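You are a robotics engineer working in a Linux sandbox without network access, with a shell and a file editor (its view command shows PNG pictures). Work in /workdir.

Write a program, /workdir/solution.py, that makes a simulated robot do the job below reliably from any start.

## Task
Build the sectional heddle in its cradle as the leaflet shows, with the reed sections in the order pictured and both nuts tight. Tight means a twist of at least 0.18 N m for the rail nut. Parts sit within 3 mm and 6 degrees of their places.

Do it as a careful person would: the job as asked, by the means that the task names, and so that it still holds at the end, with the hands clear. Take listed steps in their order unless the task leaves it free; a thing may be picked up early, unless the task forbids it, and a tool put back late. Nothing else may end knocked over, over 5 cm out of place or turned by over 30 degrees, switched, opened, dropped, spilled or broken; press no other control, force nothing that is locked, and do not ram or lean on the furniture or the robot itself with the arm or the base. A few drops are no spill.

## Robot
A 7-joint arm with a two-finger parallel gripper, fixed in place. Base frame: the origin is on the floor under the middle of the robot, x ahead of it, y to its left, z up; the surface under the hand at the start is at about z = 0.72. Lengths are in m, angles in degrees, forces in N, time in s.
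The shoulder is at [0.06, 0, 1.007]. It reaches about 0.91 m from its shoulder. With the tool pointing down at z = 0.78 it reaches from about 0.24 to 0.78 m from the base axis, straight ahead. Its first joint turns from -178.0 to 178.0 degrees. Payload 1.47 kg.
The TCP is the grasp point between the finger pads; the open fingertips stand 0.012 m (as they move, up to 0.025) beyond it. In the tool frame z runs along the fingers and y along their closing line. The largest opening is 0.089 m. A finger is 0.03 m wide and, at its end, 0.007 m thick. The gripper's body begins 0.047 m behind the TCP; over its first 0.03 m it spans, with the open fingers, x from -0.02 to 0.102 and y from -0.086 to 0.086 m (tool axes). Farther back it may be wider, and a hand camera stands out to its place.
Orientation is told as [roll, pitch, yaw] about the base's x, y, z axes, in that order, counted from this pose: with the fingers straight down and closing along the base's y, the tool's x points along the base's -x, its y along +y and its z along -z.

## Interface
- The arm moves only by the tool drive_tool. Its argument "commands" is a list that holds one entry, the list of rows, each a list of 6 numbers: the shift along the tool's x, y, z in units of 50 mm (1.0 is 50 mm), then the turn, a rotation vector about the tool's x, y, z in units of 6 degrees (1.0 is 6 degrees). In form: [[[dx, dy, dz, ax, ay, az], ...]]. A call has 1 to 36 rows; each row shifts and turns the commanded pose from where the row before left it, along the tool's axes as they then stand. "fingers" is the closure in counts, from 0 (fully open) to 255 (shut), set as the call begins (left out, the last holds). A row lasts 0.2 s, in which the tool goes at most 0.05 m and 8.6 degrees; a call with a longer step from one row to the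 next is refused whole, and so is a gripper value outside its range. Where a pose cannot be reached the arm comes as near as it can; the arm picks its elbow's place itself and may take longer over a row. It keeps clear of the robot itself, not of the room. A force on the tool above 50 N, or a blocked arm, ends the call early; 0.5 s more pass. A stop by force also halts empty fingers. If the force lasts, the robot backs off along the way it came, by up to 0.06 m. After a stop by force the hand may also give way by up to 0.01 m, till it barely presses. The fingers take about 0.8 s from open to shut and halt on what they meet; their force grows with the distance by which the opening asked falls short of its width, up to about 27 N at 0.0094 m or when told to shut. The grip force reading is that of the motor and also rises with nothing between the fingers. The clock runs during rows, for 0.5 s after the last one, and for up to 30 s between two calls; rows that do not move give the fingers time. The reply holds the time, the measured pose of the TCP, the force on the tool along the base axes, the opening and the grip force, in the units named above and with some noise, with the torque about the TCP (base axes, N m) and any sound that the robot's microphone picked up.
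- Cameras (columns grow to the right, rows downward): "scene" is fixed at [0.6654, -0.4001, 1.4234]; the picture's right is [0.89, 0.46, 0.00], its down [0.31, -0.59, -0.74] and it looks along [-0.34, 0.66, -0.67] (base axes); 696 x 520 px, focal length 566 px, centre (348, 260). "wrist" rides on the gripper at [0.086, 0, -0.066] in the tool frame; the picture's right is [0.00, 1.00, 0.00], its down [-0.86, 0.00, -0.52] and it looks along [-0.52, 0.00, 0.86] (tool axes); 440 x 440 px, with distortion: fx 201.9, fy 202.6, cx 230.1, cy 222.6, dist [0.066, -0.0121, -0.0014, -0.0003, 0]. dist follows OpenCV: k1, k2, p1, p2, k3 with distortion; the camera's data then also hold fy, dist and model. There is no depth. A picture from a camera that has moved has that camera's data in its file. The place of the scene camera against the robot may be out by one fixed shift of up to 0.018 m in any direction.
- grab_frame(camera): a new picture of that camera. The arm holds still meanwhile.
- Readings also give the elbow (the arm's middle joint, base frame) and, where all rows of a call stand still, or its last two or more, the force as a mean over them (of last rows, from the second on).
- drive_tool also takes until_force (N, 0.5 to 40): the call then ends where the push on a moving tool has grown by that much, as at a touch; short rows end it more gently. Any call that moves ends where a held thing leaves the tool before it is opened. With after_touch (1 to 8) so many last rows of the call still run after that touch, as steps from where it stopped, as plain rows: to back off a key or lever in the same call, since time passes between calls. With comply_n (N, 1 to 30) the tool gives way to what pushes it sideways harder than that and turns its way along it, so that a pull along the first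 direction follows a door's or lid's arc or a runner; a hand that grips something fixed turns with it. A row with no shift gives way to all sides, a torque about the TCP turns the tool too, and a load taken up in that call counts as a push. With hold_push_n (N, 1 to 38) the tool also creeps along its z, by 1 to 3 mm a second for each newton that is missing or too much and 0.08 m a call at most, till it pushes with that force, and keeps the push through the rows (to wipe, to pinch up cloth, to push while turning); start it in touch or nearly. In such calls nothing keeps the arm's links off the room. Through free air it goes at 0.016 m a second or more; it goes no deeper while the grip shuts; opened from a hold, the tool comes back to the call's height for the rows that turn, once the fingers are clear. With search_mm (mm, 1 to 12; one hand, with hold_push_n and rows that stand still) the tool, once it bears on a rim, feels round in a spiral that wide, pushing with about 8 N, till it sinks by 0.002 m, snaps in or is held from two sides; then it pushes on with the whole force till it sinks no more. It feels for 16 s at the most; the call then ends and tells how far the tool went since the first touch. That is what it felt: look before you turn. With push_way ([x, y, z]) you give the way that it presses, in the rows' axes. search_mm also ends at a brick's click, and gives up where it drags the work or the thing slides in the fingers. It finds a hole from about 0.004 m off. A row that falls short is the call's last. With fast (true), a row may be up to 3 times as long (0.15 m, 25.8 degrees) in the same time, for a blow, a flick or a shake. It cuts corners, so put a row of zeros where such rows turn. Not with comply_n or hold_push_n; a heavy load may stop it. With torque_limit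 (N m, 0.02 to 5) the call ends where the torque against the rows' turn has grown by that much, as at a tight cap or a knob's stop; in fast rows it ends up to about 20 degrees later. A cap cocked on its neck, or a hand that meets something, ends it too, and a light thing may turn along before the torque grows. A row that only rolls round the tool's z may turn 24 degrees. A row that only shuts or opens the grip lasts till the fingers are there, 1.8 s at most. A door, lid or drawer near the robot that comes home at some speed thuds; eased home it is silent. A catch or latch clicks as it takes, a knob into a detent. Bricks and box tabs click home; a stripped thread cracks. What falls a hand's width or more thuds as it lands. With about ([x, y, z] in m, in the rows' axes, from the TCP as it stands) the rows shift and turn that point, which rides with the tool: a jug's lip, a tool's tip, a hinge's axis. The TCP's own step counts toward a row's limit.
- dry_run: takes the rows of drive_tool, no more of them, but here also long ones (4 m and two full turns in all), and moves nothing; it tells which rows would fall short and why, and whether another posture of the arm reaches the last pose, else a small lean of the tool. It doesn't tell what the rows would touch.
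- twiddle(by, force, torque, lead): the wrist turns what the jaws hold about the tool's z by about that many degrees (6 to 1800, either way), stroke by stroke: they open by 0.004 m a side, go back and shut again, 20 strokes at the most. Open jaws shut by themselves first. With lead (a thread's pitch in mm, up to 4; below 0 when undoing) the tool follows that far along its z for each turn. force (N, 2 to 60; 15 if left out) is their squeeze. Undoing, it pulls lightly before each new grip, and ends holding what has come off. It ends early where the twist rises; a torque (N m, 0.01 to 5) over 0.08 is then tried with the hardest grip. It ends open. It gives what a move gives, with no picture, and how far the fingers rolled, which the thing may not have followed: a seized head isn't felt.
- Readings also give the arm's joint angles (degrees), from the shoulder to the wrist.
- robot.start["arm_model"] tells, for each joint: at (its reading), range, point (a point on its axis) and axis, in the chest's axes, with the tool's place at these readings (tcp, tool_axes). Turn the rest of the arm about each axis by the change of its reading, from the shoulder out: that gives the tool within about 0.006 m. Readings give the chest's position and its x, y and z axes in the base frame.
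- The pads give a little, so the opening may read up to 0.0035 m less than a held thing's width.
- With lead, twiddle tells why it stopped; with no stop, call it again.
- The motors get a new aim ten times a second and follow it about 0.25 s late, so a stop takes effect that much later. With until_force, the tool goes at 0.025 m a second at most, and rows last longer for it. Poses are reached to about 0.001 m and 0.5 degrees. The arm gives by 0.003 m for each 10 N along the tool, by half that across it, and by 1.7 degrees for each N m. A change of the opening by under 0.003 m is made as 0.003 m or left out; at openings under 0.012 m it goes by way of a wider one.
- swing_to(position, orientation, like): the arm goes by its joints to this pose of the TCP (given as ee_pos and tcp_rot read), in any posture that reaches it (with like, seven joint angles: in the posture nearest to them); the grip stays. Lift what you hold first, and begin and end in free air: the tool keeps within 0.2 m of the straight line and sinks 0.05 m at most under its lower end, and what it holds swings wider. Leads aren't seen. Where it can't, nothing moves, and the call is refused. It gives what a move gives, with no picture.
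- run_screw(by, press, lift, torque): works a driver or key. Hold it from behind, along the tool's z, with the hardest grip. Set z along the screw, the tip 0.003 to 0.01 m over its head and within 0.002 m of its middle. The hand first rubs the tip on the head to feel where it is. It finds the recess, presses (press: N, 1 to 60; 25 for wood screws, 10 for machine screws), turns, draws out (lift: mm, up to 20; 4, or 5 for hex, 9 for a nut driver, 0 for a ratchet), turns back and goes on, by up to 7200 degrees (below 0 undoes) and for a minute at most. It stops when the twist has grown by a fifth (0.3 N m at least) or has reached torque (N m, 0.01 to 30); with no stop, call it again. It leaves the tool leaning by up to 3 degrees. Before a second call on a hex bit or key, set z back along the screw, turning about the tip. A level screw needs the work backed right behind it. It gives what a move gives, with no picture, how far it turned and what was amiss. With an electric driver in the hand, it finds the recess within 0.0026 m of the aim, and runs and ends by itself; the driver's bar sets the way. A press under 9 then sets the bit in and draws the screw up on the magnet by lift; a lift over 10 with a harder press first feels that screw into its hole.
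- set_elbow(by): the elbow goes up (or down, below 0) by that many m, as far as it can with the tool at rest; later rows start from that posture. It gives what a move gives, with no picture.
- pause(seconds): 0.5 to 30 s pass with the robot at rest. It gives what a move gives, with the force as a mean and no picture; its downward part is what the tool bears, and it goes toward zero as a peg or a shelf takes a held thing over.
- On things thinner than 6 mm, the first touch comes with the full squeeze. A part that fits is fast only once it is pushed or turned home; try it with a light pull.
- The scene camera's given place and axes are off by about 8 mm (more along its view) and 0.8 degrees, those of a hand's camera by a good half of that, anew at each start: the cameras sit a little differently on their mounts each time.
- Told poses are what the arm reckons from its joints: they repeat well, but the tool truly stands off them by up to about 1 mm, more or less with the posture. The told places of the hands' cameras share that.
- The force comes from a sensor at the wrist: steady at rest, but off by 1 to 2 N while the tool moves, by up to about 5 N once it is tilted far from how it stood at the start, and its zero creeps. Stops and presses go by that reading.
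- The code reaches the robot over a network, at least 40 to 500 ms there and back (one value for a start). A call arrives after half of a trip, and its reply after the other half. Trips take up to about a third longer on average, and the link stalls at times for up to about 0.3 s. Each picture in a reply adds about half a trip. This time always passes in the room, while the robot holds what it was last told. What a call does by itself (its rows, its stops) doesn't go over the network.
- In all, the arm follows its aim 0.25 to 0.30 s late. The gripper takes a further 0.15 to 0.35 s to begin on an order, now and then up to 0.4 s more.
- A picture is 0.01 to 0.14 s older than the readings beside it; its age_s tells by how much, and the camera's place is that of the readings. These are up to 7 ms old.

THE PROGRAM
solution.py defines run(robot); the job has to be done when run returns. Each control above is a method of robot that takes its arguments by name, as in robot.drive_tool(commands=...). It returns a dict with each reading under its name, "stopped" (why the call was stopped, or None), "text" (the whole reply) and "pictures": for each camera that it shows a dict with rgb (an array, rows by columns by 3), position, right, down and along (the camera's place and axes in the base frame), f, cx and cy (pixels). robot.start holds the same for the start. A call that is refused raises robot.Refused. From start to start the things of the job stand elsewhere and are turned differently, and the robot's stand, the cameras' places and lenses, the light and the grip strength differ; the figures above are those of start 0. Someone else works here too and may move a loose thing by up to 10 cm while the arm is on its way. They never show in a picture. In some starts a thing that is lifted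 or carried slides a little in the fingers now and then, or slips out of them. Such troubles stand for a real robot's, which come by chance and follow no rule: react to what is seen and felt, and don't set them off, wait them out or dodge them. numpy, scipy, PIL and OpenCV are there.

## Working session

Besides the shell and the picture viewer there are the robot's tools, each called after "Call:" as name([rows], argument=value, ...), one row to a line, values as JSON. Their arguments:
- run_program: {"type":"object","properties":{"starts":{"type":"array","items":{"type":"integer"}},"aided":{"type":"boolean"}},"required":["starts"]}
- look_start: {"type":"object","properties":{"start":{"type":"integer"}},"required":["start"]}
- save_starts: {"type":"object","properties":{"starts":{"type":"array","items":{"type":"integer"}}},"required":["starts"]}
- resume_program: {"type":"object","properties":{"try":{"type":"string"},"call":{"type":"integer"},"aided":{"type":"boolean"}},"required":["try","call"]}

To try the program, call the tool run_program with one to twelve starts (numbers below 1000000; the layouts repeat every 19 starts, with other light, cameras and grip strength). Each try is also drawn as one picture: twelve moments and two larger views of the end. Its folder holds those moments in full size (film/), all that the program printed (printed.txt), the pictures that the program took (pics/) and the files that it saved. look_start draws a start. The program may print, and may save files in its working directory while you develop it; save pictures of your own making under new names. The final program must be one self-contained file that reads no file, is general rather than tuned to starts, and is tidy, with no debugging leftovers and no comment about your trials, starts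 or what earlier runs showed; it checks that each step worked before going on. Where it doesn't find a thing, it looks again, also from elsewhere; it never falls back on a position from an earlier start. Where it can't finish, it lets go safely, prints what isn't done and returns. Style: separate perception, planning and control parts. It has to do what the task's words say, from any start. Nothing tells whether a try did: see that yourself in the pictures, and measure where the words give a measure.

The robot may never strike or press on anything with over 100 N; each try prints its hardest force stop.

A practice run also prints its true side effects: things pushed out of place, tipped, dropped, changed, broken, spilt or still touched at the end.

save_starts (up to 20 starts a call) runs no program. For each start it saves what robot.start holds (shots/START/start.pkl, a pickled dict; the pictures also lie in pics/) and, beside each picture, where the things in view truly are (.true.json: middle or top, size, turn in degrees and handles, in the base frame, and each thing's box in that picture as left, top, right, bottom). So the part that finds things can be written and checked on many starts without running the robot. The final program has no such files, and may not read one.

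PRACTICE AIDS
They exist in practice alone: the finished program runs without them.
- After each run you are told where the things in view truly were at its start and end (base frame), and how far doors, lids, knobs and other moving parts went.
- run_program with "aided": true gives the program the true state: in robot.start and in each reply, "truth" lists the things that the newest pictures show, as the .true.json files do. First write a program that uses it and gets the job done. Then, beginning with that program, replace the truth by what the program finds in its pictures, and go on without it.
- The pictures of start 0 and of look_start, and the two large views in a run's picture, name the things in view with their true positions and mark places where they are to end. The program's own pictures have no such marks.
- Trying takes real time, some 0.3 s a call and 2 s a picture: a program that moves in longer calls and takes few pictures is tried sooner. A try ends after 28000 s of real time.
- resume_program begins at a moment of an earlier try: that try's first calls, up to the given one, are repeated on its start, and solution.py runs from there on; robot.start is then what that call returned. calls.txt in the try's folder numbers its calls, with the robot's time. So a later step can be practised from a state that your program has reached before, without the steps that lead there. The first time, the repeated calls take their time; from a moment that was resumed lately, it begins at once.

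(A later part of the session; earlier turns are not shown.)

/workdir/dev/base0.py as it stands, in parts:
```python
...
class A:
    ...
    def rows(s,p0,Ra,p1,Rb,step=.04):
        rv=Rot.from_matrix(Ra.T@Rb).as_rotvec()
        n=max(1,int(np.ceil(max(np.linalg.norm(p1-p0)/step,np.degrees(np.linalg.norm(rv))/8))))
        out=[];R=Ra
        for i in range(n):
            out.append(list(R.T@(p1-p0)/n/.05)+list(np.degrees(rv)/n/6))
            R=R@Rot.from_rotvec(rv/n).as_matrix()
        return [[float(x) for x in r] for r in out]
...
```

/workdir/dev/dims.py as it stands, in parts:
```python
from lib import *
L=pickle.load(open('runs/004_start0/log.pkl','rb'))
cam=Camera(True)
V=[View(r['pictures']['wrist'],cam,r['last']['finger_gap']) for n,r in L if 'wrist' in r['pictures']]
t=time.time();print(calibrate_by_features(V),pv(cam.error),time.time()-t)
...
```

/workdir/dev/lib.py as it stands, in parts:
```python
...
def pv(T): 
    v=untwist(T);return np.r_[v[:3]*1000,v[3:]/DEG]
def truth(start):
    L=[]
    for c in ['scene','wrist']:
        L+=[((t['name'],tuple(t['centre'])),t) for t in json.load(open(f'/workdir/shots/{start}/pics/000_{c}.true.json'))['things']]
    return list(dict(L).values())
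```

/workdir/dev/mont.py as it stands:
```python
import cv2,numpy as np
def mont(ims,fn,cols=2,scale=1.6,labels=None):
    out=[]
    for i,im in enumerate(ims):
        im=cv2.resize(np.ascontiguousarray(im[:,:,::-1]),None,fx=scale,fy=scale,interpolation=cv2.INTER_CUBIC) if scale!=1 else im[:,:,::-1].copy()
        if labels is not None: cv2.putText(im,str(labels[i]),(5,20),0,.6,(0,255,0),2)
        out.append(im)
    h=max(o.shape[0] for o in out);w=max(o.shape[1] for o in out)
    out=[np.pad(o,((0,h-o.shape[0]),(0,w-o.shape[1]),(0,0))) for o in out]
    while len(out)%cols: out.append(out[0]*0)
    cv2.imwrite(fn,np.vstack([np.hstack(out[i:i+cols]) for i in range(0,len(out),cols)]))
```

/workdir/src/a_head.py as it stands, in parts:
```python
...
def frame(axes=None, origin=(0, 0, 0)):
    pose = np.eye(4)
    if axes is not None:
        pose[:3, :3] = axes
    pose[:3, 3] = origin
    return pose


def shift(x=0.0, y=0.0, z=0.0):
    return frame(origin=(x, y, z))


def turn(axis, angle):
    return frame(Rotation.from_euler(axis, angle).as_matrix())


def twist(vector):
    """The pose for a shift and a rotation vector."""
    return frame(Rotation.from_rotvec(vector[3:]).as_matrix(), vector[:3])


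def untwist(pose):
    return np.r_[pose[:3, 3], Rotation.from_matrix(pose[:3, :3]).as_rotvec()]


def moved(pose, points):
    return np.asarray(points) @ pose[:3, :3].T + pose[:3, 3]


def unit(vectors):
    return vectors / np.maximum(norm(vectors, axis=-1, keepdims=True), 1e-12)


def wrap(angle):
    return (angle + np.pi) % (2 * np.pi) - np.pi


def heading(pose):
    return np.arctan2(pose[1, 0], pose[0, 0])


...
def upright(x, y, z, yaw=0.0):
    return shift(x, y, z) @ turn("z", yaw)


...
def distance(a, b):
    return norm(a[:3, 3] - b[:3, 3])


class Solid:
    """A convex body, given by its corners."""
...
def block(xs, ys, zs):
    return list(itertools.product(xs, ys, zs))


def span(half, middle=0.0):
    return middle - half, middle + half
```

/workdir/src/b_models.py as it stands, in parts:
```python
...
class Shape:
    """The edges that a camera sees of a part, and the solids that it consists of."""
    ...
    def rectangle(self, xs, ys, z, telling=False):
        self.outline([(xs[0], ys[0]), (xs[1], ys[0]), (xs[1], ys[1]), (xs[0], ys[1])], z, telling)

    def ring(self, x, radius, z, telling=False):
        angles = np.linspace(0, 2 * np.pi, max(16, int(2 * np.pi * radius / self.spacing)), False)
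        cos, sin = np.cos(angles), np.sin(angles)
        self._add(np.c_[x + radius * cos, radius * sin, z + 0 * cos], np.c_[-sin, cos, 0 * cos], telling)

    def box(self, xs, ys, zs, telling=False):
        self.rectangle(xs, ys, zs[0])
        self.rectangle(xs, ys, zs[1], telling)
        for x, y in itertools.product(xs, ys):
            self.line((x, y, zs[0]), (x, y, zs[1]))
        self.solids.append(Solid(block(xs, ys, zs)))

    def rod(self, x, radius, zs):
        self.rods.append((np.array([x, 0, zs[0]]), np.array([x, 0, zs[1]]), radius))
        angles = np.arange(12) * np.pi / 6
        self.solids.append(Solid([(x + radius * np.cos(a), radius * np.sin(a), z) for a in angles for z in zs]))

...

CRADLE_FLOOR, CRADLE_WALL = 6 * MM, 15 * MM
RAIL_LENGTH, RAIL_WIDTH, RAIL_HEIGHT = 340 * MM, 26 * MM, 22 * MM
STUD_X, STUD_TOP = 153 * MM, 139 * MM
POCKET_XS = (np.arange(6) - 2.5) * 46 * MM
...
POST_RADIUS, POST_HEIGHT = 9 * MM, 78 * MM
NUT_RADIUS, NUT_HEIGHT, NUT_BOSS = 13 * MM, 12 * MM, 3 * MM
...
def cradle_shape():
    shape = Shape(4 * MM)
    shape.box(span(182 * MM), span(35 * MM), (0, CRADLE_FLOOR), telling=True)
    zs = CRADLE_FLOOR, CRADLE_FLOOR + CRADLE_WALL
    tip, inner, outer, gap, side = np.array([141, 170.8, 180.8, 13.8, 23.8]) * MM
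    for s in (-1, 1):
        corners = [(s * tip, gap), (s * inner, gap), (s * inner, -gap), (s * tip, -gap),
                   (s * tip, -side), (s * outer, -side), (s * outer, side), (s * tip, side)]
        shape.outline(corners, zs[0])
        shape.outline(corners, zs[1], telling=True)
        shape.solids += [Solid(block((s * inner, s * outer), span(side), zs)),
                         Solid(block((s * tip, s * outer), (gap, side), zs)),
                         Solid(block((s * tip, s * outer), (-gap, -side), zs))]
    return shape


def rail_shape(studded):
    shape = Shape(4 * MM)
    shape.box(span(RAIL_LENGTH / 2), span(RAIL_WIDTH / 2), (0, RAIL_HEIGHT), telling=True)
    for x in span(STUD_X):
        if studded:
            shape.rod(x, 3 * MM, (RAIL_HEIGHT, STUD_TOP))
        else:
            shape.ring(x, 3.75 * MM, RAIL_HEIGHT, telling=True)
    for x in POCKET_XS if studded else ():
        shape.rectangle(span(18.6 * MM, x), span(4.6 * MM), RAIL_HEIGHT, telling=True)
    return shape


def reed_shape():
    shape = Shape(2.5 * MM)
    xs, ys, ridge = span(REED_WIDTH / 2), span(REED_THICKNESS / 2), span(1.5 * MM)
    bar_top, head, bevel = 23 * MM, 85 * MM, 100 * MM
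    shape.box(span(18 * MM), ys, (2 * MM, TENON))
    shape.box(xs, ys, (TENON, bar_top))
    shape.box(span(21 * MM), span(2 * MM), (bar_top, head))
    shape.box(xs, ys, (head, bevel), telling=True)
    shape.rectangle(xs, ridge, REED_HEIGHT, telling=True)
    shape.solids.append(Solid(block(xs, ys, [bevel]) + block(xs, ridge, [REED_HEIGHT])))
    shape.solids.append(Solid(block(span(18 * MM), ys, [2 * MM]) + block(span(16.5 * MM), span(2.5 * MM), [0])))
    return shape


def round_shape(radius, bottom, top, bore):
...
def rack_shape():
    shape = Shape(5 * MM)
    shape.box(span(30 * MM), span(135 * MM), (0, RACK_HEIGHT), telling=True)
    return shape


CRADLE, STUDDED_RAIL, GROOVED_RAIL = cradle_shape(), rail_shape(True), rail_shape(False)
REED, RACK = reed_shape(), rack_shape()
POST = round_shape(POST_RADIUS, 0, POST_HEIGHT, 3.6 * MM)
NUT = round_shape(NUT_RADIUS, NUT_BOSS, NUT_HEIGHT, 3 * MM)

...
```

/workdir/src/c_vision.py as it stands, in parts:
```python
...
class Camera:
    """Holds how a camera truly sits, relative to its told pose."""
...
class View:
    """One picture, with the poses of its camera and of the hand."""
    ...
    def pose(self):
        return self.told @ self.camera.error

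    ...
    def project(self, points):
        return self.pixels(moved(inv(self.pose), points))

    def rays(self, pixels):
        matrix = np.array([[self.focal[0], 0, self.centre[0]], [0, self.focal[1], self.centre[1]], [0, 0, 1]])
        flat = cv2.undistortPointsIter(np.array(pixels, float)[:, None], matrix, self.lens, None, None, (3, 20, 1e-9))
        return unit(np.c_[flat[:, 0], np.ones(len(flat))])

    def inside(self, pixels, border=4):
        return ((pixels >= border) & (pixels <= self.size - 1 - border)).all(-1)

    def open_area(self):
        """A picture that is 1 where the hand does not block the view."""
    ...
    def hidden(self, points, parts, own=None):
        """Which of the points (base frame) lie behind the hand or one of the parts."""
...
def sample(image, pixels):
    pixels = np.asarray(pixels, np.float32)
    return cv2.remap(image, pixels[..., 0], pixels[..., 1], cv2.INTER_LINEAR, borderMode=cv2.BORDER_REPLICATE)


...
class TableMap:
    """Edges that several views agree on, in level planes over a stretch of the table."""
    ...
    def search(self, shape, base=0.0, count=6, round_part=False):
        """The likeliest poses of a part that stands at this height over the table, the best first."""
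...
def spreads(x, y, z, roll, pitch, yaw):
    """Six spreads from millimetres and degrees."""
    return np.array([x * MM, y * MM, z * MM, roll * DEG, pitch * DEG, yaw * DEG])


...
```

View /workdir/v/a.png

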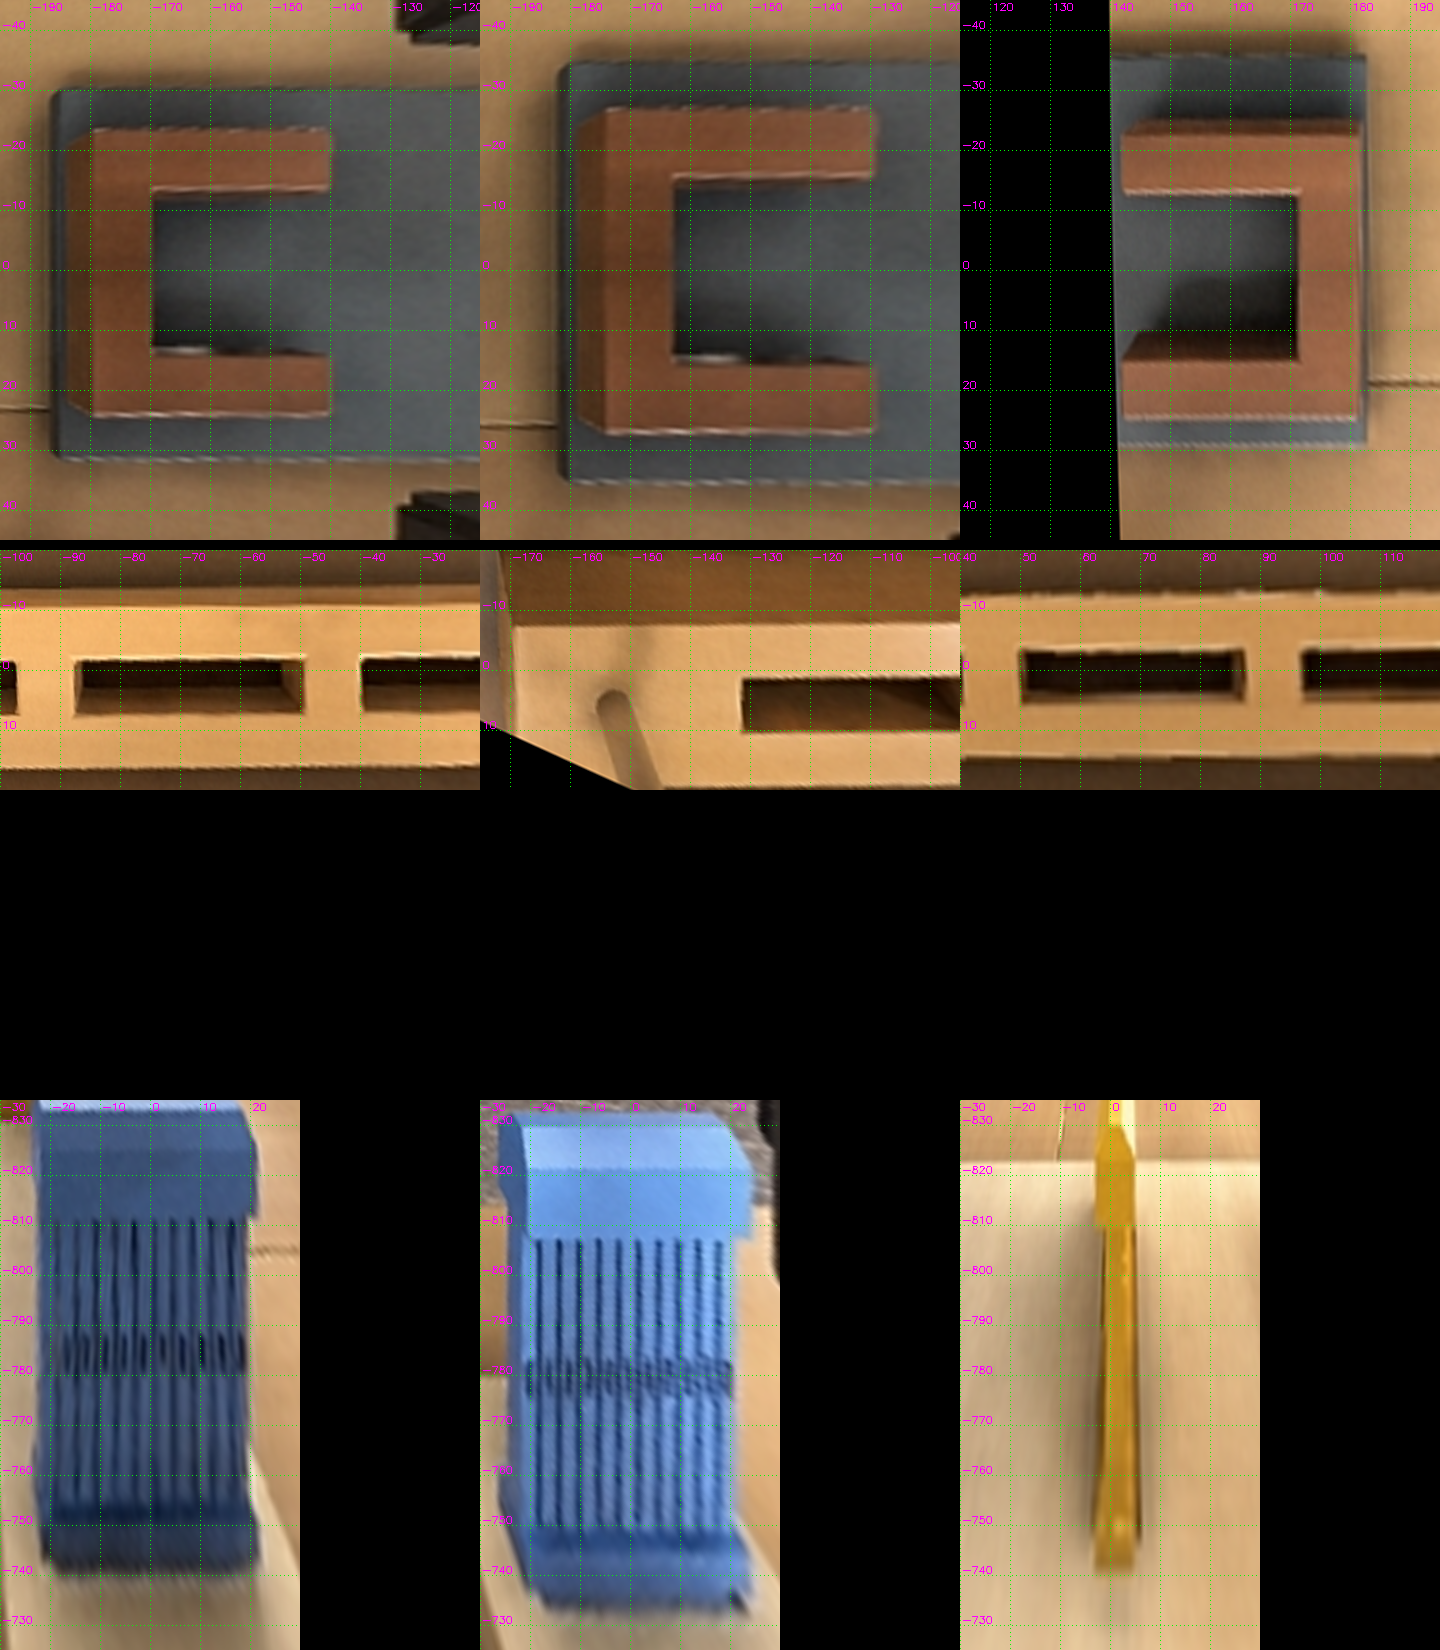

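```bash
cd /workdir; python3 dev/dims.py
```

```text
1181 [ 2.68 -0.9  10.97 -0.04  0.21  0.33] 2.3708322048187256
[ 2.73 -1.32 10.85 -0.12  0.2   0.34] [0.04 0.07 0.06 0.01 0.01 0.01] 1.8431143760681152
[ 2.7  -1.41 10.89 -0.13  0.21  0.33] [0.04 0.07 0.06 0.01 0.01 0.01] 1.8476624488830566
studded rail [-45.4   97.24   4.16  -0.03  -0.05   3.59] [   0.93 3685.49]
blue reed section [-264.19   15.45    3.69   -0.16    0.06   -0.09] [  0.78 211.58]
white reed section [265.45  90.88   3.34  -0.14   0.05   0.17] [  0.79 754.79]
yellow reed section [-264.23 -133.69    2.72    0.49   -0.     -0.53] [  0.61 298.36]
yellow reed section [265.28 -58.45   3.76   0.21  -0.02   0.33] [  0.79 702.65]
white reed section [-264.22   90.67    2.7    -0.12    0.03   -0.01] [  0.73 213.33]
blue reed section [ 265.21 -133.85    3.74   -0.15   -0.01    0.6 ] [  0.77 832.53]
end post [-369.9    30.29   -1.5     0.03    0.07   -0.15] [ 0.85 72.83]
end post [370.42  31.08   1.3   -0.02  -0.43  19.79] [  0.87 356.82]
grooved rail [  -1.72 -133.72    0.69    0.1    -1.56 -168.77] [   0.96 2173.38]
rail nut [-379.7   -61.23   -2.17   -0.01    0.01 -109.  ] [ 0.85 48.33]
rail nut [385.55 -10.46   0.56  -0.18   0.11 -68.  ] [  0.94 210.38]
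red reed section [-264.73  -59.7     2.21   -0.09    0.16   -0.84] [  0.53 266.45]
heddle cradle [ 0.41  0.68  1.22 -0.76  0.13  0.02] [   0.84 2721.  ]
red reed [264.46  15.5    3.04  -0.35   0.53  -0.08] [  0.7  748.16]
rack [-264.58  -24.25   -0.47    0.12    0.05    0.03] [  0.88 709.72]
rack [265.41 -23.81   0.44  -0.04   0.06  -0.04] [   0.84 1545.24]
heddle cradle
   ('x', 0.0, 35.0, 6.0) 1586 [-0.    0.14  0.06] mean px 0.18
   ('y', 182.0, 0.0, 6.0) 77 [-0.14 -0.    1.16] mean px 0.33
   ('x', 155.9, 13.8, 6.0) 104 [ 0.   -0.09  1.35] mean px 0.39
   ('x', 155.9, 13.8, 21.0) 216 [-0.   -0.27 -0.32] mean px 0.27
   ('y', 170.8, 0.0, 21.0) 106 [-0.2 -0.  -0.5] mean px 0.18
   ('y', 141.0, 18.8, 21.0) 95 [ 0.22  0.   -0.85] mean px 0.21
   ('x', 160.9, 23.8, 21.0) 304 [ 0.    0.01 -0.39] mean px 0.22
   ('y', 180.8, 0.0, 21.0) 162 [-0.13  0.   -0.6 ] mean px 0.27
   ('y', 170.8, 0.0, 6.0) 44 [-0.21 -0.    1.78] mean px 0.29
   ('y', 141.0, 18.8, 6.0) 67 [-0.06 -0.    2.11] mean px 0.24
   ('z', 182.0, 35.0, 3.0) 21 [ 0.06 -0.72  0.  ] mean px 0.17
   ('x', 160.9, 23.8, 6.0) 74 [ 0.   -0.17  1.62] mean px 0.26
   ('y', 182.0, 0.0, 0.0) 24 [-0.49 -0.    0.74] mean px 0.24
   ('x', 0.0, 35.0, 0.0) 82 [ 0.   -0.29  1.53] mean px 0.15
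studded rail
   ('x', 0.0, 13.0, 0.0) 622 [-0.    0.12 -0.13] mean px 0.15
   ('x', 0.0, 13.0, 22.0) 1346 [-0.    0.02  0.07] mean px 0.10
   ('y', 170.0, 0.0, 22.0) 81 [-0.25  0.   -0.12] mean px 0.20
   ('z', 170.0, 13.0, 11.0) 67 [-0.12 -0.38 -0.  ] mean px 0.22
   ('x', 115.0, 4.6, 22.0) 299 [-0.   -0.34  0.04] mean px 0.14
   ('y', 96.4, 0.0, 22.0) 50 [0.18 0.   0.07] mean px 0.16
   ('y', 133.6, 0.0, 22.0) 48 [-0.29  0.   -0.16] mean px 0.16
   ('x', 69.0, 4.6, 22.0) 344 [-0.   -0.34  0.11] mean px 0.14
   ('y', 50.4, 0.0, 22.0) 54 [0.09 0.   0.04] mean px 0.09
   ('y', 87.6, 0.0, 22.0) 58 [-0.3  -0.    0.02] mean px 0.16
   ('x', 23.0, 4.6, 22.0) 331 [-0.   -0.37  0.18] mean px 0.16
   ('y', 4.4, 0.0, 22.0) 50 [ 0.29  0.   -0.07] mean px 0.15
   ('y', 41.6, 0.0, 22.0) 51 [-0.34  0.    0.01] mean px 0.11
   rod 709 [-0.25  0.    0.  ] mean px 0.43
grooved rail
   ('x', 0.0, 13.0, 0.0) 778 [-0.    0.05  0.6 ] mean px 0.09
   ('y', 170.0, 0.0, 0.0) 27 [-0.19  0.    0.09] mean px 0.10
   ('x', 0.0, 13.0, 22.0) 1378 [ 0.   -0.06 -0.17] mean px 0.09
   ('y', 170.0, 0.0, 22.0) 86 [-0.11 -0.   -0.24] mean px 0.15
   ('z', 170.0, 13.0, 11.0) 95 [-0.11 -0.42  0.  ] mean px 0.13
   ('ring', np.float64(3.8), 153.0, 0.0, 22.0) 224 [-0.32  0.89 -0.02] mean px 0.17
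   ('ring', np.float64(3.7), 153.0, 0.0, 22.0) 76 [-0.44  0.69 -0.02] mean px 0.17
reed
   ('y', 22.0, 0.0, 100.0) 22 [ 0.16  0.   -0.42] mean px 0.16
   ('x', 0.0, 1.5, 104.0) 566 [ 0.   -0.1   0.12] mean px 0.21
   ('y', 22.0, 0.0, 104.0) 165 [-0.5  -0.   -0.12] mean px 0.27
   ('y', 22.0, 0.0, 15.0) 12 [-0.04 -0.   -0.19] mean px 0.10
   ('z', 22.0, 4.0, 19.0) 88 [ 0.13 -0.15  0.  ] mean px 0.24
   ('x', 0.0, 2.0, 23.0) 91 [0.   0.38 0.35] mean px 0.55
   ('z', 21.0, 2.0, 54.0) 1437 [ 0.2   0.12 -0.  ] mean px 0.20
   ('y', 22.0, 0.0, 23.0) 55 [ 0.04 -0.   -0.27] mean px 1.02
   ('x', 0.0, 4.0, 23.0) 128 [ 0.   -0.12 -0.08] mean px 0.33
   ('y', 21.0, 0.0, 23.0) 39 [ 0.27 -0.   -0.86] mean px 2.10
   ('z', 22.0, 4.0, 92.5) 341 [0.02 0.05 0.  ] mean px 0.13
   ('y', 22.0, 0.0, 85.0) 23 [ 0.17  0.   -0.01] mean px 0.21
   ('x', 0.0, 4.0, 85.0) 296 [0.   0.33 0.41] mean px 0.25
   ('x', 0.0, 4.0, 100.0) 326 [ 0.    0.24 -0.56] mean px 0.29
end post
   ('ring', np.float64(9.0), 0.0, 0.0, 0.0) 87 [-0.2   0.    0.32] mean px 0.22
   ('ring', np.float64(9.0), 0.0, 0.0, 78.0) 106 [-0.6  0.  -0.2] mean px 0.20
   ('ring', np.float64(3.6), 0.0, 0.0, 78.0) 66 [-0.61  0.   -0.07] mean px 0.21
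   rod 495 [-0.65  0.    0.  ] mean px 0.18
rail nut
   ('ring', np.float64(13.0), 0.0, 0.0, 3.0) 111 [-0.35  0.    0.61] mean px 0.17
   ('ring', np.float64(13.0), 0.0, 0.0, 12.0) 205 [-0.35  0.   -0.41] mean px 0.26
   ('ring', np.float64(3.0), 0.0, 0.0, 12.0) 102 [-0.25  0.    0.14] mean px 0.16
   rod 15 [-0.09  0.    0.  ] mean px 0.39
rack
   ('y', 30.0, 0.0, 18.0) 1273 [-0.11 -0.   -0.12] mean px 0.17
   ('x', 0.0, 135.0, 18.0) 165 [-0.   -0.04 -0.13] mean px 0.17
   ('y', 30.0, 0.0, 0.0) 666 [-0.04 -0.    0.19] mean px 0.18
   ('z', 30.0, 135.0, 9.0) 50 [-0.3  -0.76 -0.  ] mean px 0.35
   ('x', 0.0, 135.0, 0.0) 13 [-0.   -1.55  0.44] mean px 0.33
```

```bash
cd /workdir; python3 - <<'EOF'
import re
s=open('src/b_models.py').read()
s=s.replace("CRADLE_FLOOR, CRADLE_WALL = 6 * MM, 15 * MM","CRADLE_FLOOR, CRADLE_WALL = 7 * MM, 14 * MM")
s=s.replace("RAIL_LENGTH, RAIL_WIDTH, RAIL_HEIGHT = 340 * MM, 26 * MM, 22 * MM","RAIL_LENGTH, RAIL_WIDTH, STUDDED_HEIGHT, GROOVED_HEIGHT = 340 * MM, 26 * MM, 26 * MM, 22 * MM")
s=s.replace("153 * MM, 139","154 * MM, 139").replace("[141, 170.8, 180.8, 13.8, 23.8]","[141, 170.5, 180.6, 13.5, 23.7]")
a=s.index("def rail_shape");b=s.index("def reed_shape")
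s=s[:a]+'''def studded_rail_shape():
    shape, chamfer = Shape(4 * MM), 4 * MM
    shape.box(span(RAIL_LENGTH / 2), span(RAIL_WIDTH / 2), (chamfer, STUDDED_HEIGHT), telling=True)
    shape.solids.append(Solid(block(span(RAIL_LENGTH / 2 - chamfer), span(RAIL_WIDTH / 2 - chamfer), (0, chamfer))))
    for x in span(STUD_X):
        shape.rod(x, 2.9 * MM, (STUDDED_HEIGHT, STUD_TOP))
    for x in POCKET_XS:
        shape.rectangle(span(18.35 * MM, x), span(4.3 * MM), STUDDED_HEIGHT, telling=True)
    return shape


def grooved_rail_shape():
    shape = Shape(4 * MM)
    shape.box(span(RAIL_LENGTH / 2), span(RAIL_WIDTH / 2), (0, GROOVED_HEIGHT), telling=True)
    for x in span(STUD_X):
        shape.ring(x, 3.4 * MM, GROOVED_HEIGHT, telling=True)
    return shape


'''+s[b:]
s=s.replace("rail_shape(True), rail_shape(False)","studded_rail_shape(), grooved_rail_shape()")
s=s.replace("round_shape(POST_RADIUS, 0, POST_HEIGHT, 3.6 * MM)","round_shape(POST_RADIUS - 0.3 * MM, 0, POST_HEIGHT, 3.2 * MM)").replace("round_shape(NUT_RADIUS, NUT_BOSS, NUT_HEIGHT, 3 * MM)","round_shape(NUT_RADIUS - 0.3 * MM, NUT_BOSS, NUT_HEIGHT, 2.8 * MM)").replace("span(135 * MM)","span(134.5 * MM)")
open('src/b_models.py','w').write(s)
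EOF
python3 dev/dims.py | head -42
cat > dev/leaf.py <<'EOF'
from lib import *
L=pickle.load(open('runs/004_start0/log.pkl','rb'))
cam=Camera(True);cam.error=twist(spreads(2.7,-1.41,10.89,-.13,.21,.33))
V=[View(r['pictures']['wrist'],cam,r['last']['finger_gap']) for n,r in L if 'wrist' in r['pictures']]
C=upright(.417,.304,.72,-45*DEG)
sift=cv2.SIFT_create(contrastThreshold=.02);bf=cv2.BFMatcher()
F=[sift.detectAndCompute(cv2.cvtColor(v.rgb,cv2.COLOR_RGB2GRAY),v.open_area()) for v in V]
X=[]
for i,j in itertools.combinations(range(len(V)),2):
    for m,r in bf.knnMatch(F[i][1],F[j][1],k=2):
        if m.distance<.7*r.distance:
            a=V[i].pose[:3,:3]@V[i].rays(np.array([F[i][0][m.queryIdx].pt])-.25)[0];b=V[j].pose[:3,:3]@V[j].rays(np.array([F[j][0][m.trainIdx].pt])-.25)[0]
            if a@b>.98: continue
            t,res,_,_=np.linalg.lstsq(np.c_[a,-b],V[j].pose[:3,3]-V[i].pose[:3,3],rcond=None)
            if res[0]<1e-6 and t.min()>0: X.append(moved(inv(C),V[i].pose[:3,3]+t[0]*a))
X=np.array(X)*1000;X=X[(abs(X[:,0])<210)&(X[:,1]>140)&(X[:,1]<400)&(X[:,2]>10)]
x=least_squares(lambda x:X[:,1]-x[0]-x[1]*X[:,0]-x[2]*X[:,2],[150,0,.5],loss='cauchy').x
print(len(X),x,np.degrees(np.arctan(x[1:])))
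T=C@shift(0,x[0]/1000,0)@turn('z',np.arctan(x[1]))@turn('x',np.pi/2-np.arctan(x[2]))
A,B=np.meshgrid(np.arange(-240,240,.75),np.arange(350,-20,-.75))
ims=[]
for i in (14,15,0,16):
    im=sample(V[i].rgb,V[i].project(moved(T,np.dstack([A,B,0*A])/1000)))
    for g in range(-200,240,50): im[::4,int((g+240)/.75)]=(0,255,0);cv2.putText(im,str(g),(int((g+240)/.75),10),0,.4,(255,0,255))
    for g in range(0,350,50): im[int((350-g)/.75),::4]=(0,255,0);cv2.putText(im,str(g),(0,int((350-g)/.75)),0,.4,(255,0,255))
    ims.append(im)
mont(ims,'v/b.png',2,1)
EOF
python3 dev/leaf.py
```

```text
1181 [ 2.68 -0.9  10.97 -0.04  0.21  0.33] 1.9674193859100342
[ 2.76 -1.48 10.95 -0.13  0.19  0.33] [0.04 0.06 0.05 0.01 0.01 0.01] 1.5418636798858643
[ 2.76 -1.56 10.99 -0.14  0.2   0.32] [0.03 0.06 0.05 0.01 0.01 0.  ] 1.5559101104736328
studded rail [-45.5   97.25  -0.03  -0.15  -0.04   3.6 ] [   0.96 3669.21]
blue reed section [-264.25   15.45    3.53   -0.16    0.07   -0.05] [  0.79 211.54]
white reed section [265.39  90.91   3.18  -0.15   0.04   0.2 ] [  0.8  753.26]
yellow reed section [-264.27 -133.7     2.55    0.5     0.     -0.53] [  0.61 298.33]
yellow reed section [265.24 -58.44   3.57   0.18  -0.02   0.33] [  0.79 703.83]
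white reed section [-264.28   90.67    2.55   -0.11    0.02    0.02] [  0.73 212.32]
blue reed section [ 265.2  -133.82    3.55   -0.13   -0.01    0.6 ] [  0.77 832.58]
end post [-369.33   30.2    -0.41   -0.      0.08   -0.17] [ 0.93 72.4 ]
end post [370.31  30.97   0.95  -0.22  -0.34  13.91] [  0.95 354.27]
grooved rail [  -1.8  -133.75    0.5     0.08   -1.49 -168.77] [   0.99 2177.2 ]
rail nut [-379.17  -61.22   -1.37    0.01   -0.   -109.  ] [ 0.87 47.85]
rail nut [385.43 -10.51   0.5   -0.1    0.09 -68.  ] [  0.95 207.81]
red reed section [-264.71  -59.67    2.05   -0.06    0.13   -0.83] [  0.55 266.45]
heddle cradle [ 0.57  0.81  0.59 -0.26  0.02  0.04] [   0.89 2736.39]
red reed [264.47  15.6    2.85  -0.32   0.49  -0.13] [  0.71 748.84]
rack [-264.65  -23.73   -0.67    0.12    0.04    0.03] [  0.89 699.09]
rack [265.33 -23.48   0.34  -0.     0.09  -0.  ] [   0.85 1520.31]
heddle cradle
   ('x', 0.0, 35.0, 7.0) 1570 [-0.    0.    0.18] mean px 0.18
   ('y', 182.0, 0.0, 7.0) 99 [-0.02 -0.    0.08] mean px 0.32
   ('x', 155.8, 13.5, 7.0) 109 [-0.    0.11  1.27] mean px 0.28
   ('x', 155.8, 13.5, 21.0) 221 [ 0.    0.03 -0.3 ] mean px 0.23
   ('y', 170.5, 0.0, 21.0) 108 [-0.   0.  -0.3] mean px 0.20
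   ('y', 141.0, 18.6, 21.0) 100 [ 0.15 -0.   -0.54] mean px 0.14
   ('x', 160.8, 23.7, 21.0) 303 [-0.    0.11 -0.33] mean px 0.25
   ('y', 180.6, 0.0, 21.0) 153 [ 0.01 -0.   -0.49] mean px 0.18
   ('y', 170.5, 0.0, 7.0) 45 [0.29 0.   0.95] mean px 0.15
   ('y', 141.0, 18.6, 7.0) 69 [ 0.17 -0.    1.39] mean px 0.23
   ('z', 182.0, 35.0, 3.5) 18 [-0.11 -0.56  0.  ] mean px 0.19
   ('x', 160.8, 23.7, 7.0) 58 [-0.    0.01  1.15] mean px 0.22
   ('y', 182.0, 0.0, 0.0) 37 [-0.35 -0.    1.25] mean px 0.21
   ('x', 0.0, 35.0, 0.0) 71 [ 0.   -0.35  1.67] mean px 0.12
studded rail
   ('x', 0.0, 13.0, 4.0) 626 [-0.    0.11 -0.14] mean px 0.15
   ('x', 0.0, 13.0, 26.0) 1348 [-0.    0.02  0.03] mean px 0.10
   ('y', 170.0, 0.0, 26.0) 82 [-0.23  0.   -0.02] mean px 0.23
   ('z', 170.0, 13.0, 15.0) 66 [-0.15 -0.33 -0.  ] mean px 0.20
   ('x', 115.0, 4.3, 26.0) 303 [-0.   -0.06  0.01] mean px 0.11
   ('y', 96.6, 0.0, 26.0) 51 [-0.08  0.    0.11] mean px 0.16
388 [140.49   0.02   0.58] [ 0.87 30.07]
```

View /workdir/v/b.png

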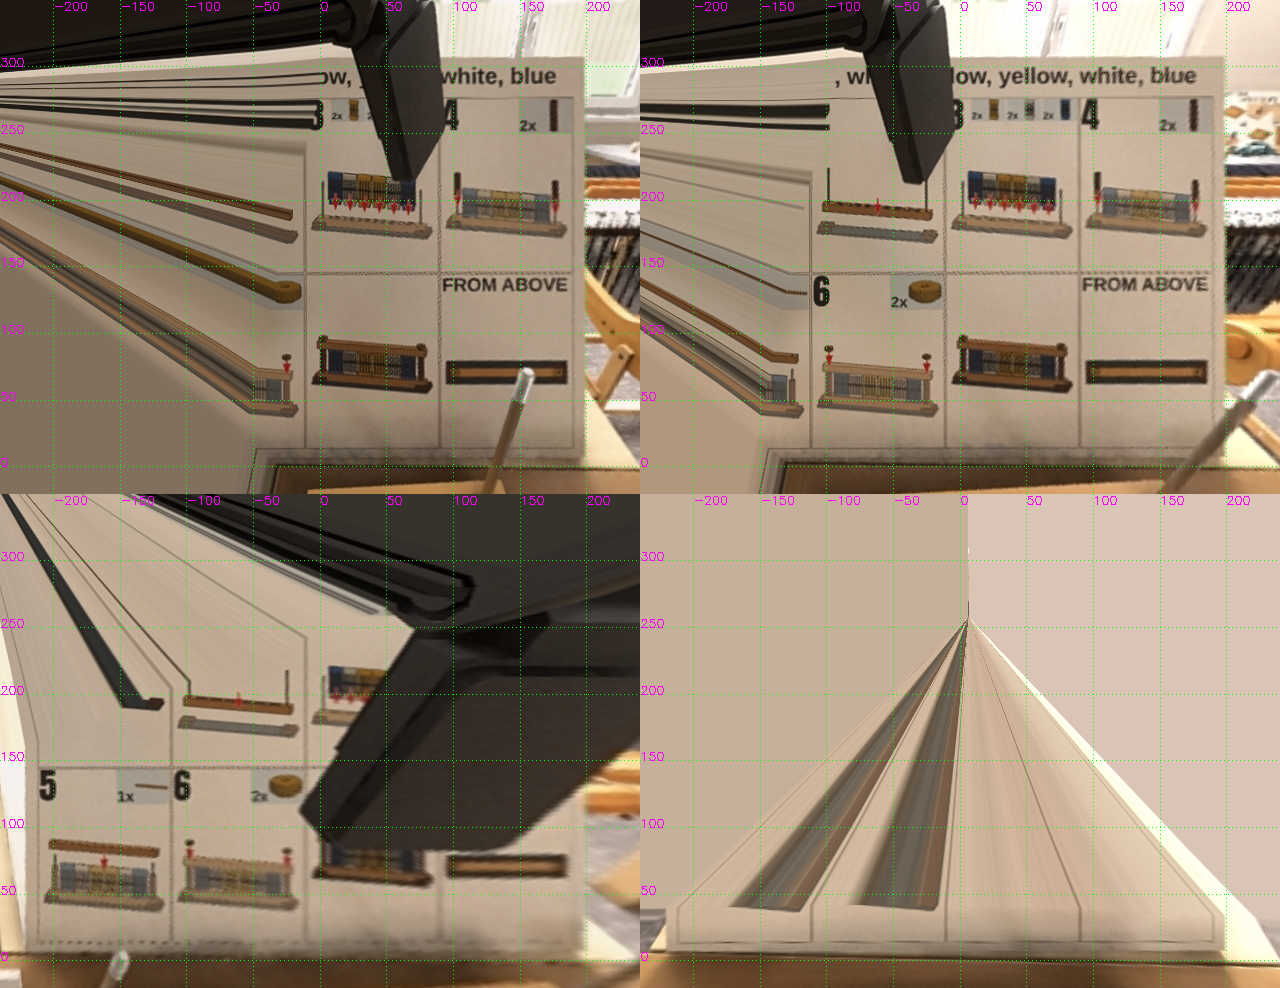

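```bash
cd /workdir; cat > src/d_scene.py <<'EOF'
# ======================================================================================
# Perception: finding and following the things on the table
# ======================================================================================

TABLE_HEIGHT = 0.72


def colour_at(views, points, parts=(), own=None):
    """The median Lab colour of these points (base frame) where they are seen, or None."""
    colours = np.zeros((0, 3))
    for view in views:
        pixels = view.project(points)
        seen = view.inside(pixels) & ~view.hidden(points, parts, own)
        colours = np.vstack([colours, sample(view.lab, pixels[None])[0][seen]])
    return np.median(colours, axis=0) if len(colours) > 3 else None


def looks_like_cradle(pose, views):
    """The cradle is a slate-blue strip with wood on both sides."""
    xs = np.linspace(-0.12, 0.12, 25)
    middle, left, right = (colour_at(views, moved(pose, np.c_[xs, y + 0 * xs, 0 * xs])) for y in (0, 0.047, -0.047))
    if middle is None or left is None or right is None:
        return False
    return middle[2] < 10 and min(left[2], right[2]) > middle[2] + 8


def spot_cradle(view):
    """The cradle's rough pose from one picture, with its y axis away from the robot, or None."""
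    table = TableMap([view], shift(0.2, 0, TABLE_HEIGHT), (0.65, 0.85), cell=3 * MM)
    for score, pose in table.search(CRADLE, count=25):
        if score > 0.2 and looks_like_cradle(pose, [view]):
            return pose if pose[:2, 1] @ pose[:2, 3] > 0 else pose @ turn("z", np.pi)
    return None


EOF
cat > src/e_plan.py <<'EOF'
# ======================================================================================
# Planning
# ======================================================================================

class Kinematics:
    """The arm's joints, for telling which poses it reaches with its elbow up."""

    def __init__(self, start):
        model = start["arm_model"]
        chest = frame(np.array(start["chest axes"]).T, start["chest position"])
        self.zero, self.limits = np.array(model["at"]) * DEG, np.array(model["range"]) * DEG
        self.points = moved(chest, model["point"])
        self.axes = unit(np.array(model["axis"]) @ chest[:3, :3].T)
        self.tool = chest @ frame(Rotation.from_matrix(np.array(model["tool_axes"]).T).as_matrix(), model["tcp"])
        self.shoulder = self.points[0]

    def forward(self, joints):
        pose, axes, points = np.eye(4), [], []
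        for axis, point, angle in zip(self.axes, self.points, joints - self.zero):
            axes.append(pose[:3, :3] @ axis)
            points.append(moved(pose, point))
            spin = cv2.Rodrigues(axis * angle)[0]
            pose = pose @ frame(spin, point - spin @ point)
        pose = pose @ self.tool
        return pose, np.c_[np.cross(axes, pose[:3, 3] - np.array(points)), axes].T

    def solve(self, pose):
        """Joint angles for the pose, or None if it is out of reach."""
        out = pose[:2, 3] - self.shoulder[:2]
        bearing = np.arctan2(out[1], out[0])
        joints = np.array([bearing, 20 * DEG, 0, 100 * DEG, 0, 60 * DEG, wrap(bearing - heading(pose))])
        used = [0, 1, 3, 4, 5, 6]
        for _ in range(30):
            now, jacobian = self.forward(joints)
            miss = np.r_[pose[:3, 3] - now[:3, 3], cv2.Rodrigues(pose[:3, :3] @ now[:3, :3].T)[0].ravel()]
            if norm(miss) < 5e-4:
                return wrap(joints)
            jacobian = jacobian[:, used]
            step = np.linalg.solve(jacobian.T @ jacobian + 1e-4 * np.eye(6), jacobian.T @ miss)
            joints[used] += step / max(1, np.abs(step).max() / 0.4)
        return None

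    def reaches(self, pose, least_bend=40 * DEG):
        joints = self.solve(pose)
        return (joints is not None and joints[3] > least_bend
                and (np.minimum(joints - self.limits[:, 0], self.limits[:, 1] - joints) > 7 * DEG).all())

    def drawn_in(self, pose):
        """The pose, shifted toward the robot as far as is needed to reach it."""
        inward = unit(self.shoulder[:2] - pose[:2, 3])
        for step in np.arange(0, 0.25, 0.01):
            nearer = shift(*(inward * step)) @ pose
            joints = self.solve(nearer)
            if joints is not None and joints[3] > 38 * DEG:
                return nearer
        return pose


def hand_pose(place, yaw=0.0, tilt=0.0):
    """The tool pointing down at a place. At yaw 0 its camera is on the place's -x side; a tilt raises the camera."""
    return place @ turn("z", yaw) @ TOOL_DOWN @ turn("y", tilt)


def survey_poses(cradle):
    """Views along the table from both ends, varied enough to calibrate the hand's camera."""
    stations = [(-0.31, -0.04, 0.20, 15), (-0.17, 0.02, 0.18, -18), (0.02, -0.08, 0.18, 20), (0.22, 0.0, 0.19, 0)]
    poses = [hand_pose(cradle @ shift(x, y, z), 0, tilt * DEG) for x, y, z, tilt in stations]
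    poses.append(hand_pose(cradle @ shift(0.26, -0.04, 0.2), -90 * DEG))
    poses += [hand_pose(cradle @ shift(-x, y, z), np.pi, tilt * DEG) for x, y, z, tilt in stations]
    poses.append(hand_pose(cradle @ shift(-0.1, -0.02, 0.2), -90 * DEG))
    return poses


def path_between(start, end, spin, step):
    """Poses one row apart on the straight line, eased at both ends; spin is the turn about the vertical."""
    rest = untwist(inv(turn("z", spin) @ start) @ end)[3:]
    length = max(distance(start, end) / step, (abs(spin) + norm(rest)) / (8 * DEG))
    count = int(np.ceil(length))
    speeds = np.r_[0.25, 0.6, np.ones(count - 1), 0.6, 0.25] if length > 0.5 else np.ones(1)
    path = []
    for share in np.cumsum(speeds) / speeds.sum():
        pose = turn("z", share * spin) @ start @ twist(np.r_[0, 0, 0, share * rest])
        path.append(frame(pose[:3, :3], start[:3, 3] + share * (end[:3, 3] - start[:3, 3])))
    return path


EOF
cat > src/f_control.py <<'EOF'
# ======================================================================================
# Control
# ======================================================================================

class Setback(Exception):
    """A step did not work out and has to be tried afresh."""


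class Arm:
    """Moves the hand in base coordinates and takes pictures."""

    def __init__(self, robot):
        self.robot, self.reply = robot, robot.start
        self.kinematics = Kinematics(robot.start)
        self.hand_camera, self.room_camera = Camera(True), Camera(False)
        self.aim = self.pose

    @property
    def pose(self):
        axes = Rotation.from_euler("xyz", self.reply["tcp_rot"], degrees=True).as_matrix()
        return frame(axes @ TOOL_DOWN[:3, :3], self.reply["ee_pos"])

    @property
    def gap(self):
        return float(np.clip(self.reply["finger_gap"], 0, FULL_OPENING))

    @property
    def force(self):
        return np.array(self.reply["wrist_force"])

    def follow(self, path, rest=0, **options):
        """Drives through the poses, one a row, then stands for some rows. Tells whether it was stopped."""
        path = list(path)
        path += [path[-1] if path else self.aim] * rest
        while path:
            chunk, path = path[:36], path[36:]
            steps = [untwist(inv(a) @ b) / spreads(50, 50, 50, 6, 6, 6) for a, b in zip([self.aim] + chunk, chunk)]
            self.reply = self.robot.drive_tool(commands=[np.round(steps, 6).tolist()], **options)
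            start, self.aim = self.aim, chunk[-1]
            if self.reply["stopped"] and "until_force" in options:
                way = unit(self.aim[:3, 3] - start[:3, 3])
                self.aim = shift(*(way * (way @ (self.pose - self.aim)[:3, 3]))) @ self.aim
            miss = untwist(inv(self.aim) @ self.pose)
            if norm(miss[:3]) > 6 * MM or norm(miss[3:]) > 2.5 * DEG:
                self.aim = self.pose
            if self.reply["stopped"]:
                return True
        return False

    def move(self, target, step=0.04, rest=0, **options):
        """A straight move that turns the way round that the last joint allows."""
        spin = wrap(heading(target) - heading(self.aim))
        joints, now = self.kinematics.solve(target), np.array(self.reply["joint angles"]) * DEG
        if joints is not None:
            expected = (joints - now) @ [1, 0, np.cos(now[1]), 0, 0, 0, -1]
            spin += 2 * np.pi * np.round((expected - spin) / (2 * np.pi))
        stopped = self.follow(path_between(self.aim, target, spin, step), rest, **options)
        if not stopped and abs(self.reply["joint angles"][2]) > 20 and rest:
            self.raise_elbow()
        return stopped

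    def raise_elbow(self):
        try:
            self.reply = self.robot.set_elbow(by=0.2)
        except self.robot.Refused:
            return
        self.follow([], 3)

    def look(self):
        picture = self.robot.grab_frame(camera="wrist")["pictures"]["wrist"]
        return View(picture, self.hand_camera, self.gap)

    def look_from_room(self, tool=None):
        picture = self.robot.grab_frame(camera="scene")["pictures"]["scene"]
        return View(picture, self.room_camera, self.gap, self.pose if tool is None else tool)


EOF
cat > dev/t_cradle.py <<'EOF'
from lib import *
class Fake: pass
for i in range(19):
    d=pickle.load(open(f'shots/{i}/start.pkl','rb'));r=Fake();r.start=d;arm=Arm(r)
    v=View(d['pictures']['scene'],arm.room_camera,arm.gap,arm.pose)
    t=time.time()
    table = TableMap([v], shift(0.2, 0, TABLE_HEIGHT), (0.65, 0.85), cell=3 * MM)
    c=[(round(float(s),2),bool(looks_like_cradle(p,[v]))) for s,p in table.search(CRADLE,count=6)]
    p=spot_cradle(v)
    T=truth(i);ps=[t['centre'][:2] for t in T if t['name']=='end post'];yaw=[t['yaw'] for t in T if 'reed' in t['name']][0]
    C=upright(*np.mean(ps,0),.72,yaw*DEG)@shift(0,-.0295)
    S=survey_poses(p)
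    print(i,pv(inv(C)@p),c,round(time.time()-t,1),[round(distance(q,arm.kinematics.drawn_in(q))*100) for q in S],[int(arm.kinematics.solve(arm.kinematics.drawn_in(q))[6]/DEG) for q in S])
EOF
python3 dev/t_cradle.py
```

```text
0 [ 18.38 -10.81   0.     0.     0.     0.28] [(0.69, True), (0.53, True), (0.51, True), (0.47, True), (0.46, True), (0.45, True)] 2.0 [0, 0, 0, 0, 0, 0, 0, 0, 0, 0] [-75, -59, -123, -121, -37, 62, 51, 109, 109, 5]
1 [ 3.18 -0.55  0.    0.    0.    1.4 ] [(0.73, True), (0.5, True), (0.5, True), (0.49, True), (0.47, True), (0.46, True)] 1.9 [0, 0, 0, 0, 0, 0, 0, 0, 0, 0] [-63, -57, -103, -102, -17, 82, 68, 121, 118, 19]
2 [ -6.72 -14.69   0.     0.     0.     0.28] [(0.71, True), (0.52, False), (0.5, False), (0.49, True), (0.48, False), (0.48, False)] 2.0 [0, 0, 0, 0, 0, 0, 0, 0, 0, 0] [-51, -45, -95, -96, -12, 88, 69, 134, 130, 31]
3 [-20.   -13.5    0.     0.     0.     0.56] [(0.76, True), (0.48, True), (0.47, True), (0.46, False), (0.46, False), (0.46, False)] 2.0 [0, 0, 0, 0, 0, 0, 0, 0, 0, 0] [-50, -41, -97, -102, -19, 82, 64, 136, 132, 32]
4 [-1.77  8.64  0.    0.    0.   -0.84] [(0.64, True), (0.47, False), (0.44, False), (0.41, False), (0.4, False), (0.4, True)] 1.9 [0, 0, 0, 0, 0, 0, 0, 0, 0, 0] [-67, -54, -114, -112, -28, 72, 57, 118, 116, 14]
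5 [26.16  5.46  0.    0.    0.   -0.84] [(0.69, True), (0.47, True), (0.46, True), (0.41, True), (0.41, True), (0.39, False)] 1.9 [0, 0, 0, 0, 0, 0, 0, 0, 0, 0] [-61, -53, -104, -103, -19, 81, 65, 123, 121, 21]
6 [ 4.   19.5   0.    0.    0.    1.68] [(0.61, True), (0.59, True), (0.58, False), (0.53, False), (0.52, False), (0.52, False)] 2.0 [0, 0, 0, 0, 0, 0, 0, 0, 0, 0] [-55, -45, -103, -105, -22, 79, 62, 130, 127, 26]
7 [ 7.78 12.53  0.    0.    0.    0.28] [(0.57, True), (0.43, False), (0.43, True), (0.42, True), (0.41, True), (0.41, True)] 1.9 [0, 0, 0, 0, 0, 0, 0, 0, 0, 0] [-75, -60, -121, -119, -34, 64, 53, 110, 109, 6]
8 [  5.   -13.5    0.     0.     0.    -0.56] [(0.66, True), (0.51, True), (0.5, False), (0.49, False), (0.46, False), (0.46, False)] 2.0 [0, 0, 0, 0, 0, 0, 0, 0, 0, 0] [-74, -58, -130, -127, -44, 55, 44, 106, 109, 2]
9 [-16.26   1.22   0.     0.     0.    -0.84] [(0.64, True), (0.5, False), (0.49, True), (0.48, False), (0.46, False), (0.46, True)] 1.9 [0, 0, 0, 0, 0, 0, 0, 0, 0, 0] [-57, -51, -100, -99, -14, 86, 69, 127, 124, 25]
10 [10.25  5.1   0.    0.    0.    0.28] [(0.77, True), (0.54, False), (0.53, True), (0.49, True), (0.49, True), (0.49, True)] 1.9 [0, 0, 0, 0, 0, 0, 0, 0, 0, 0] [-66, -56, -109, -108, -23, 76, 62, 119, 117, 16]
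11 [-6.72  2.28  0.    0.    0.    0.28] [(0.57, True), (0.5, False), (0.49, False), (0.49, False), (0.49, False), (0.48, False)] 1.9 [0, 0, 0, 0, 0, 0, 0, 0, 0, 0] [-52, -46, -95, -96, -12, 89, 70, 132, 129, 30]
12 [-14.    16.5    0.     0.     0.     0.56] [(0.75, True), (0.51, False), (0.51, False), (0.49, False), (0.49, False), (0.49, False)] 1.9 [0, 0, 0, 0, 0, 0, 0, 0, 0, 0] [-68, -54, -120, -119, -36, 64, 51, 115, 115, 11]
13 [25.1  36.92  0.    0.    0.    0.28] [(0.65, True), (0.54, True), (0.49, False), (0.48, True), (0.48, False), (0.47, False)] 1.9 [0, 0, 0, 0, 0, 0, 0, 0, 0, 0] [-68, -59, -110, -108, -23, 75, 63, 117, 114, 14]
14 [-14.5   -8.33   0.     0.     0.     0.28] [(0.62, True), (0.52, True), (0.49, True), (0.45, True), (0.44, True), (0.44, True)] 1.9 [0, 0, 0, 0, 0, 0, 0, 0, 0, 0] [-66, -53, -114, -113, -29, 71, 57, 119, 118, 15]
15 [-17.68   8.29   0.     0.     0.    -0.84] [(0.75, True), (0.52, True), (0.5, True), (0.49, True), (0.48, True), (0.47, False)] 1.9 [0, 0, 0, 0, 0, 0, 0, 0, 0, 0] [-63, -58, -104, -102, -17, 81, 68, 120, 118, 18]
16 [ 9.19 -0.2   0.    0.    0.   -0.84] [(0.74, True), (0.54, True), (0.53, True), (0.5, True), (0.48, True), (0.46, True)] 2.0 [0, 0, 0, 0, 0, 0, 0, 0, 0, 0] [-71, -61, -112, -110, -25, 73, 62, 114, 112, 11]
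17 [22.98 22.08  0.    0.    0.    1.4 ] [(0.63, True), (0.56, False), (0.55, False), (0.54, False), (0.53, False), (0.52, False)] 2.1 [0, 0, 0, 0, 0, 0, 0, 0, 0, 0] [-69, -58, -111, -109, -24, 74, 61, 116, 114, 13]
18 [-17.32   4.4    0.     0.     0.    -0.84] [(0.54, True), (0.46, True), (0.45, False), (0.45, False), (0.45, False), (0.44, True)] 2.1 [0, 0, 0, 0, 0, 0, 0, 0, 0, 0] [-50, -45, -93, -94, -9, 91, 72, 134, 130, 32]
```

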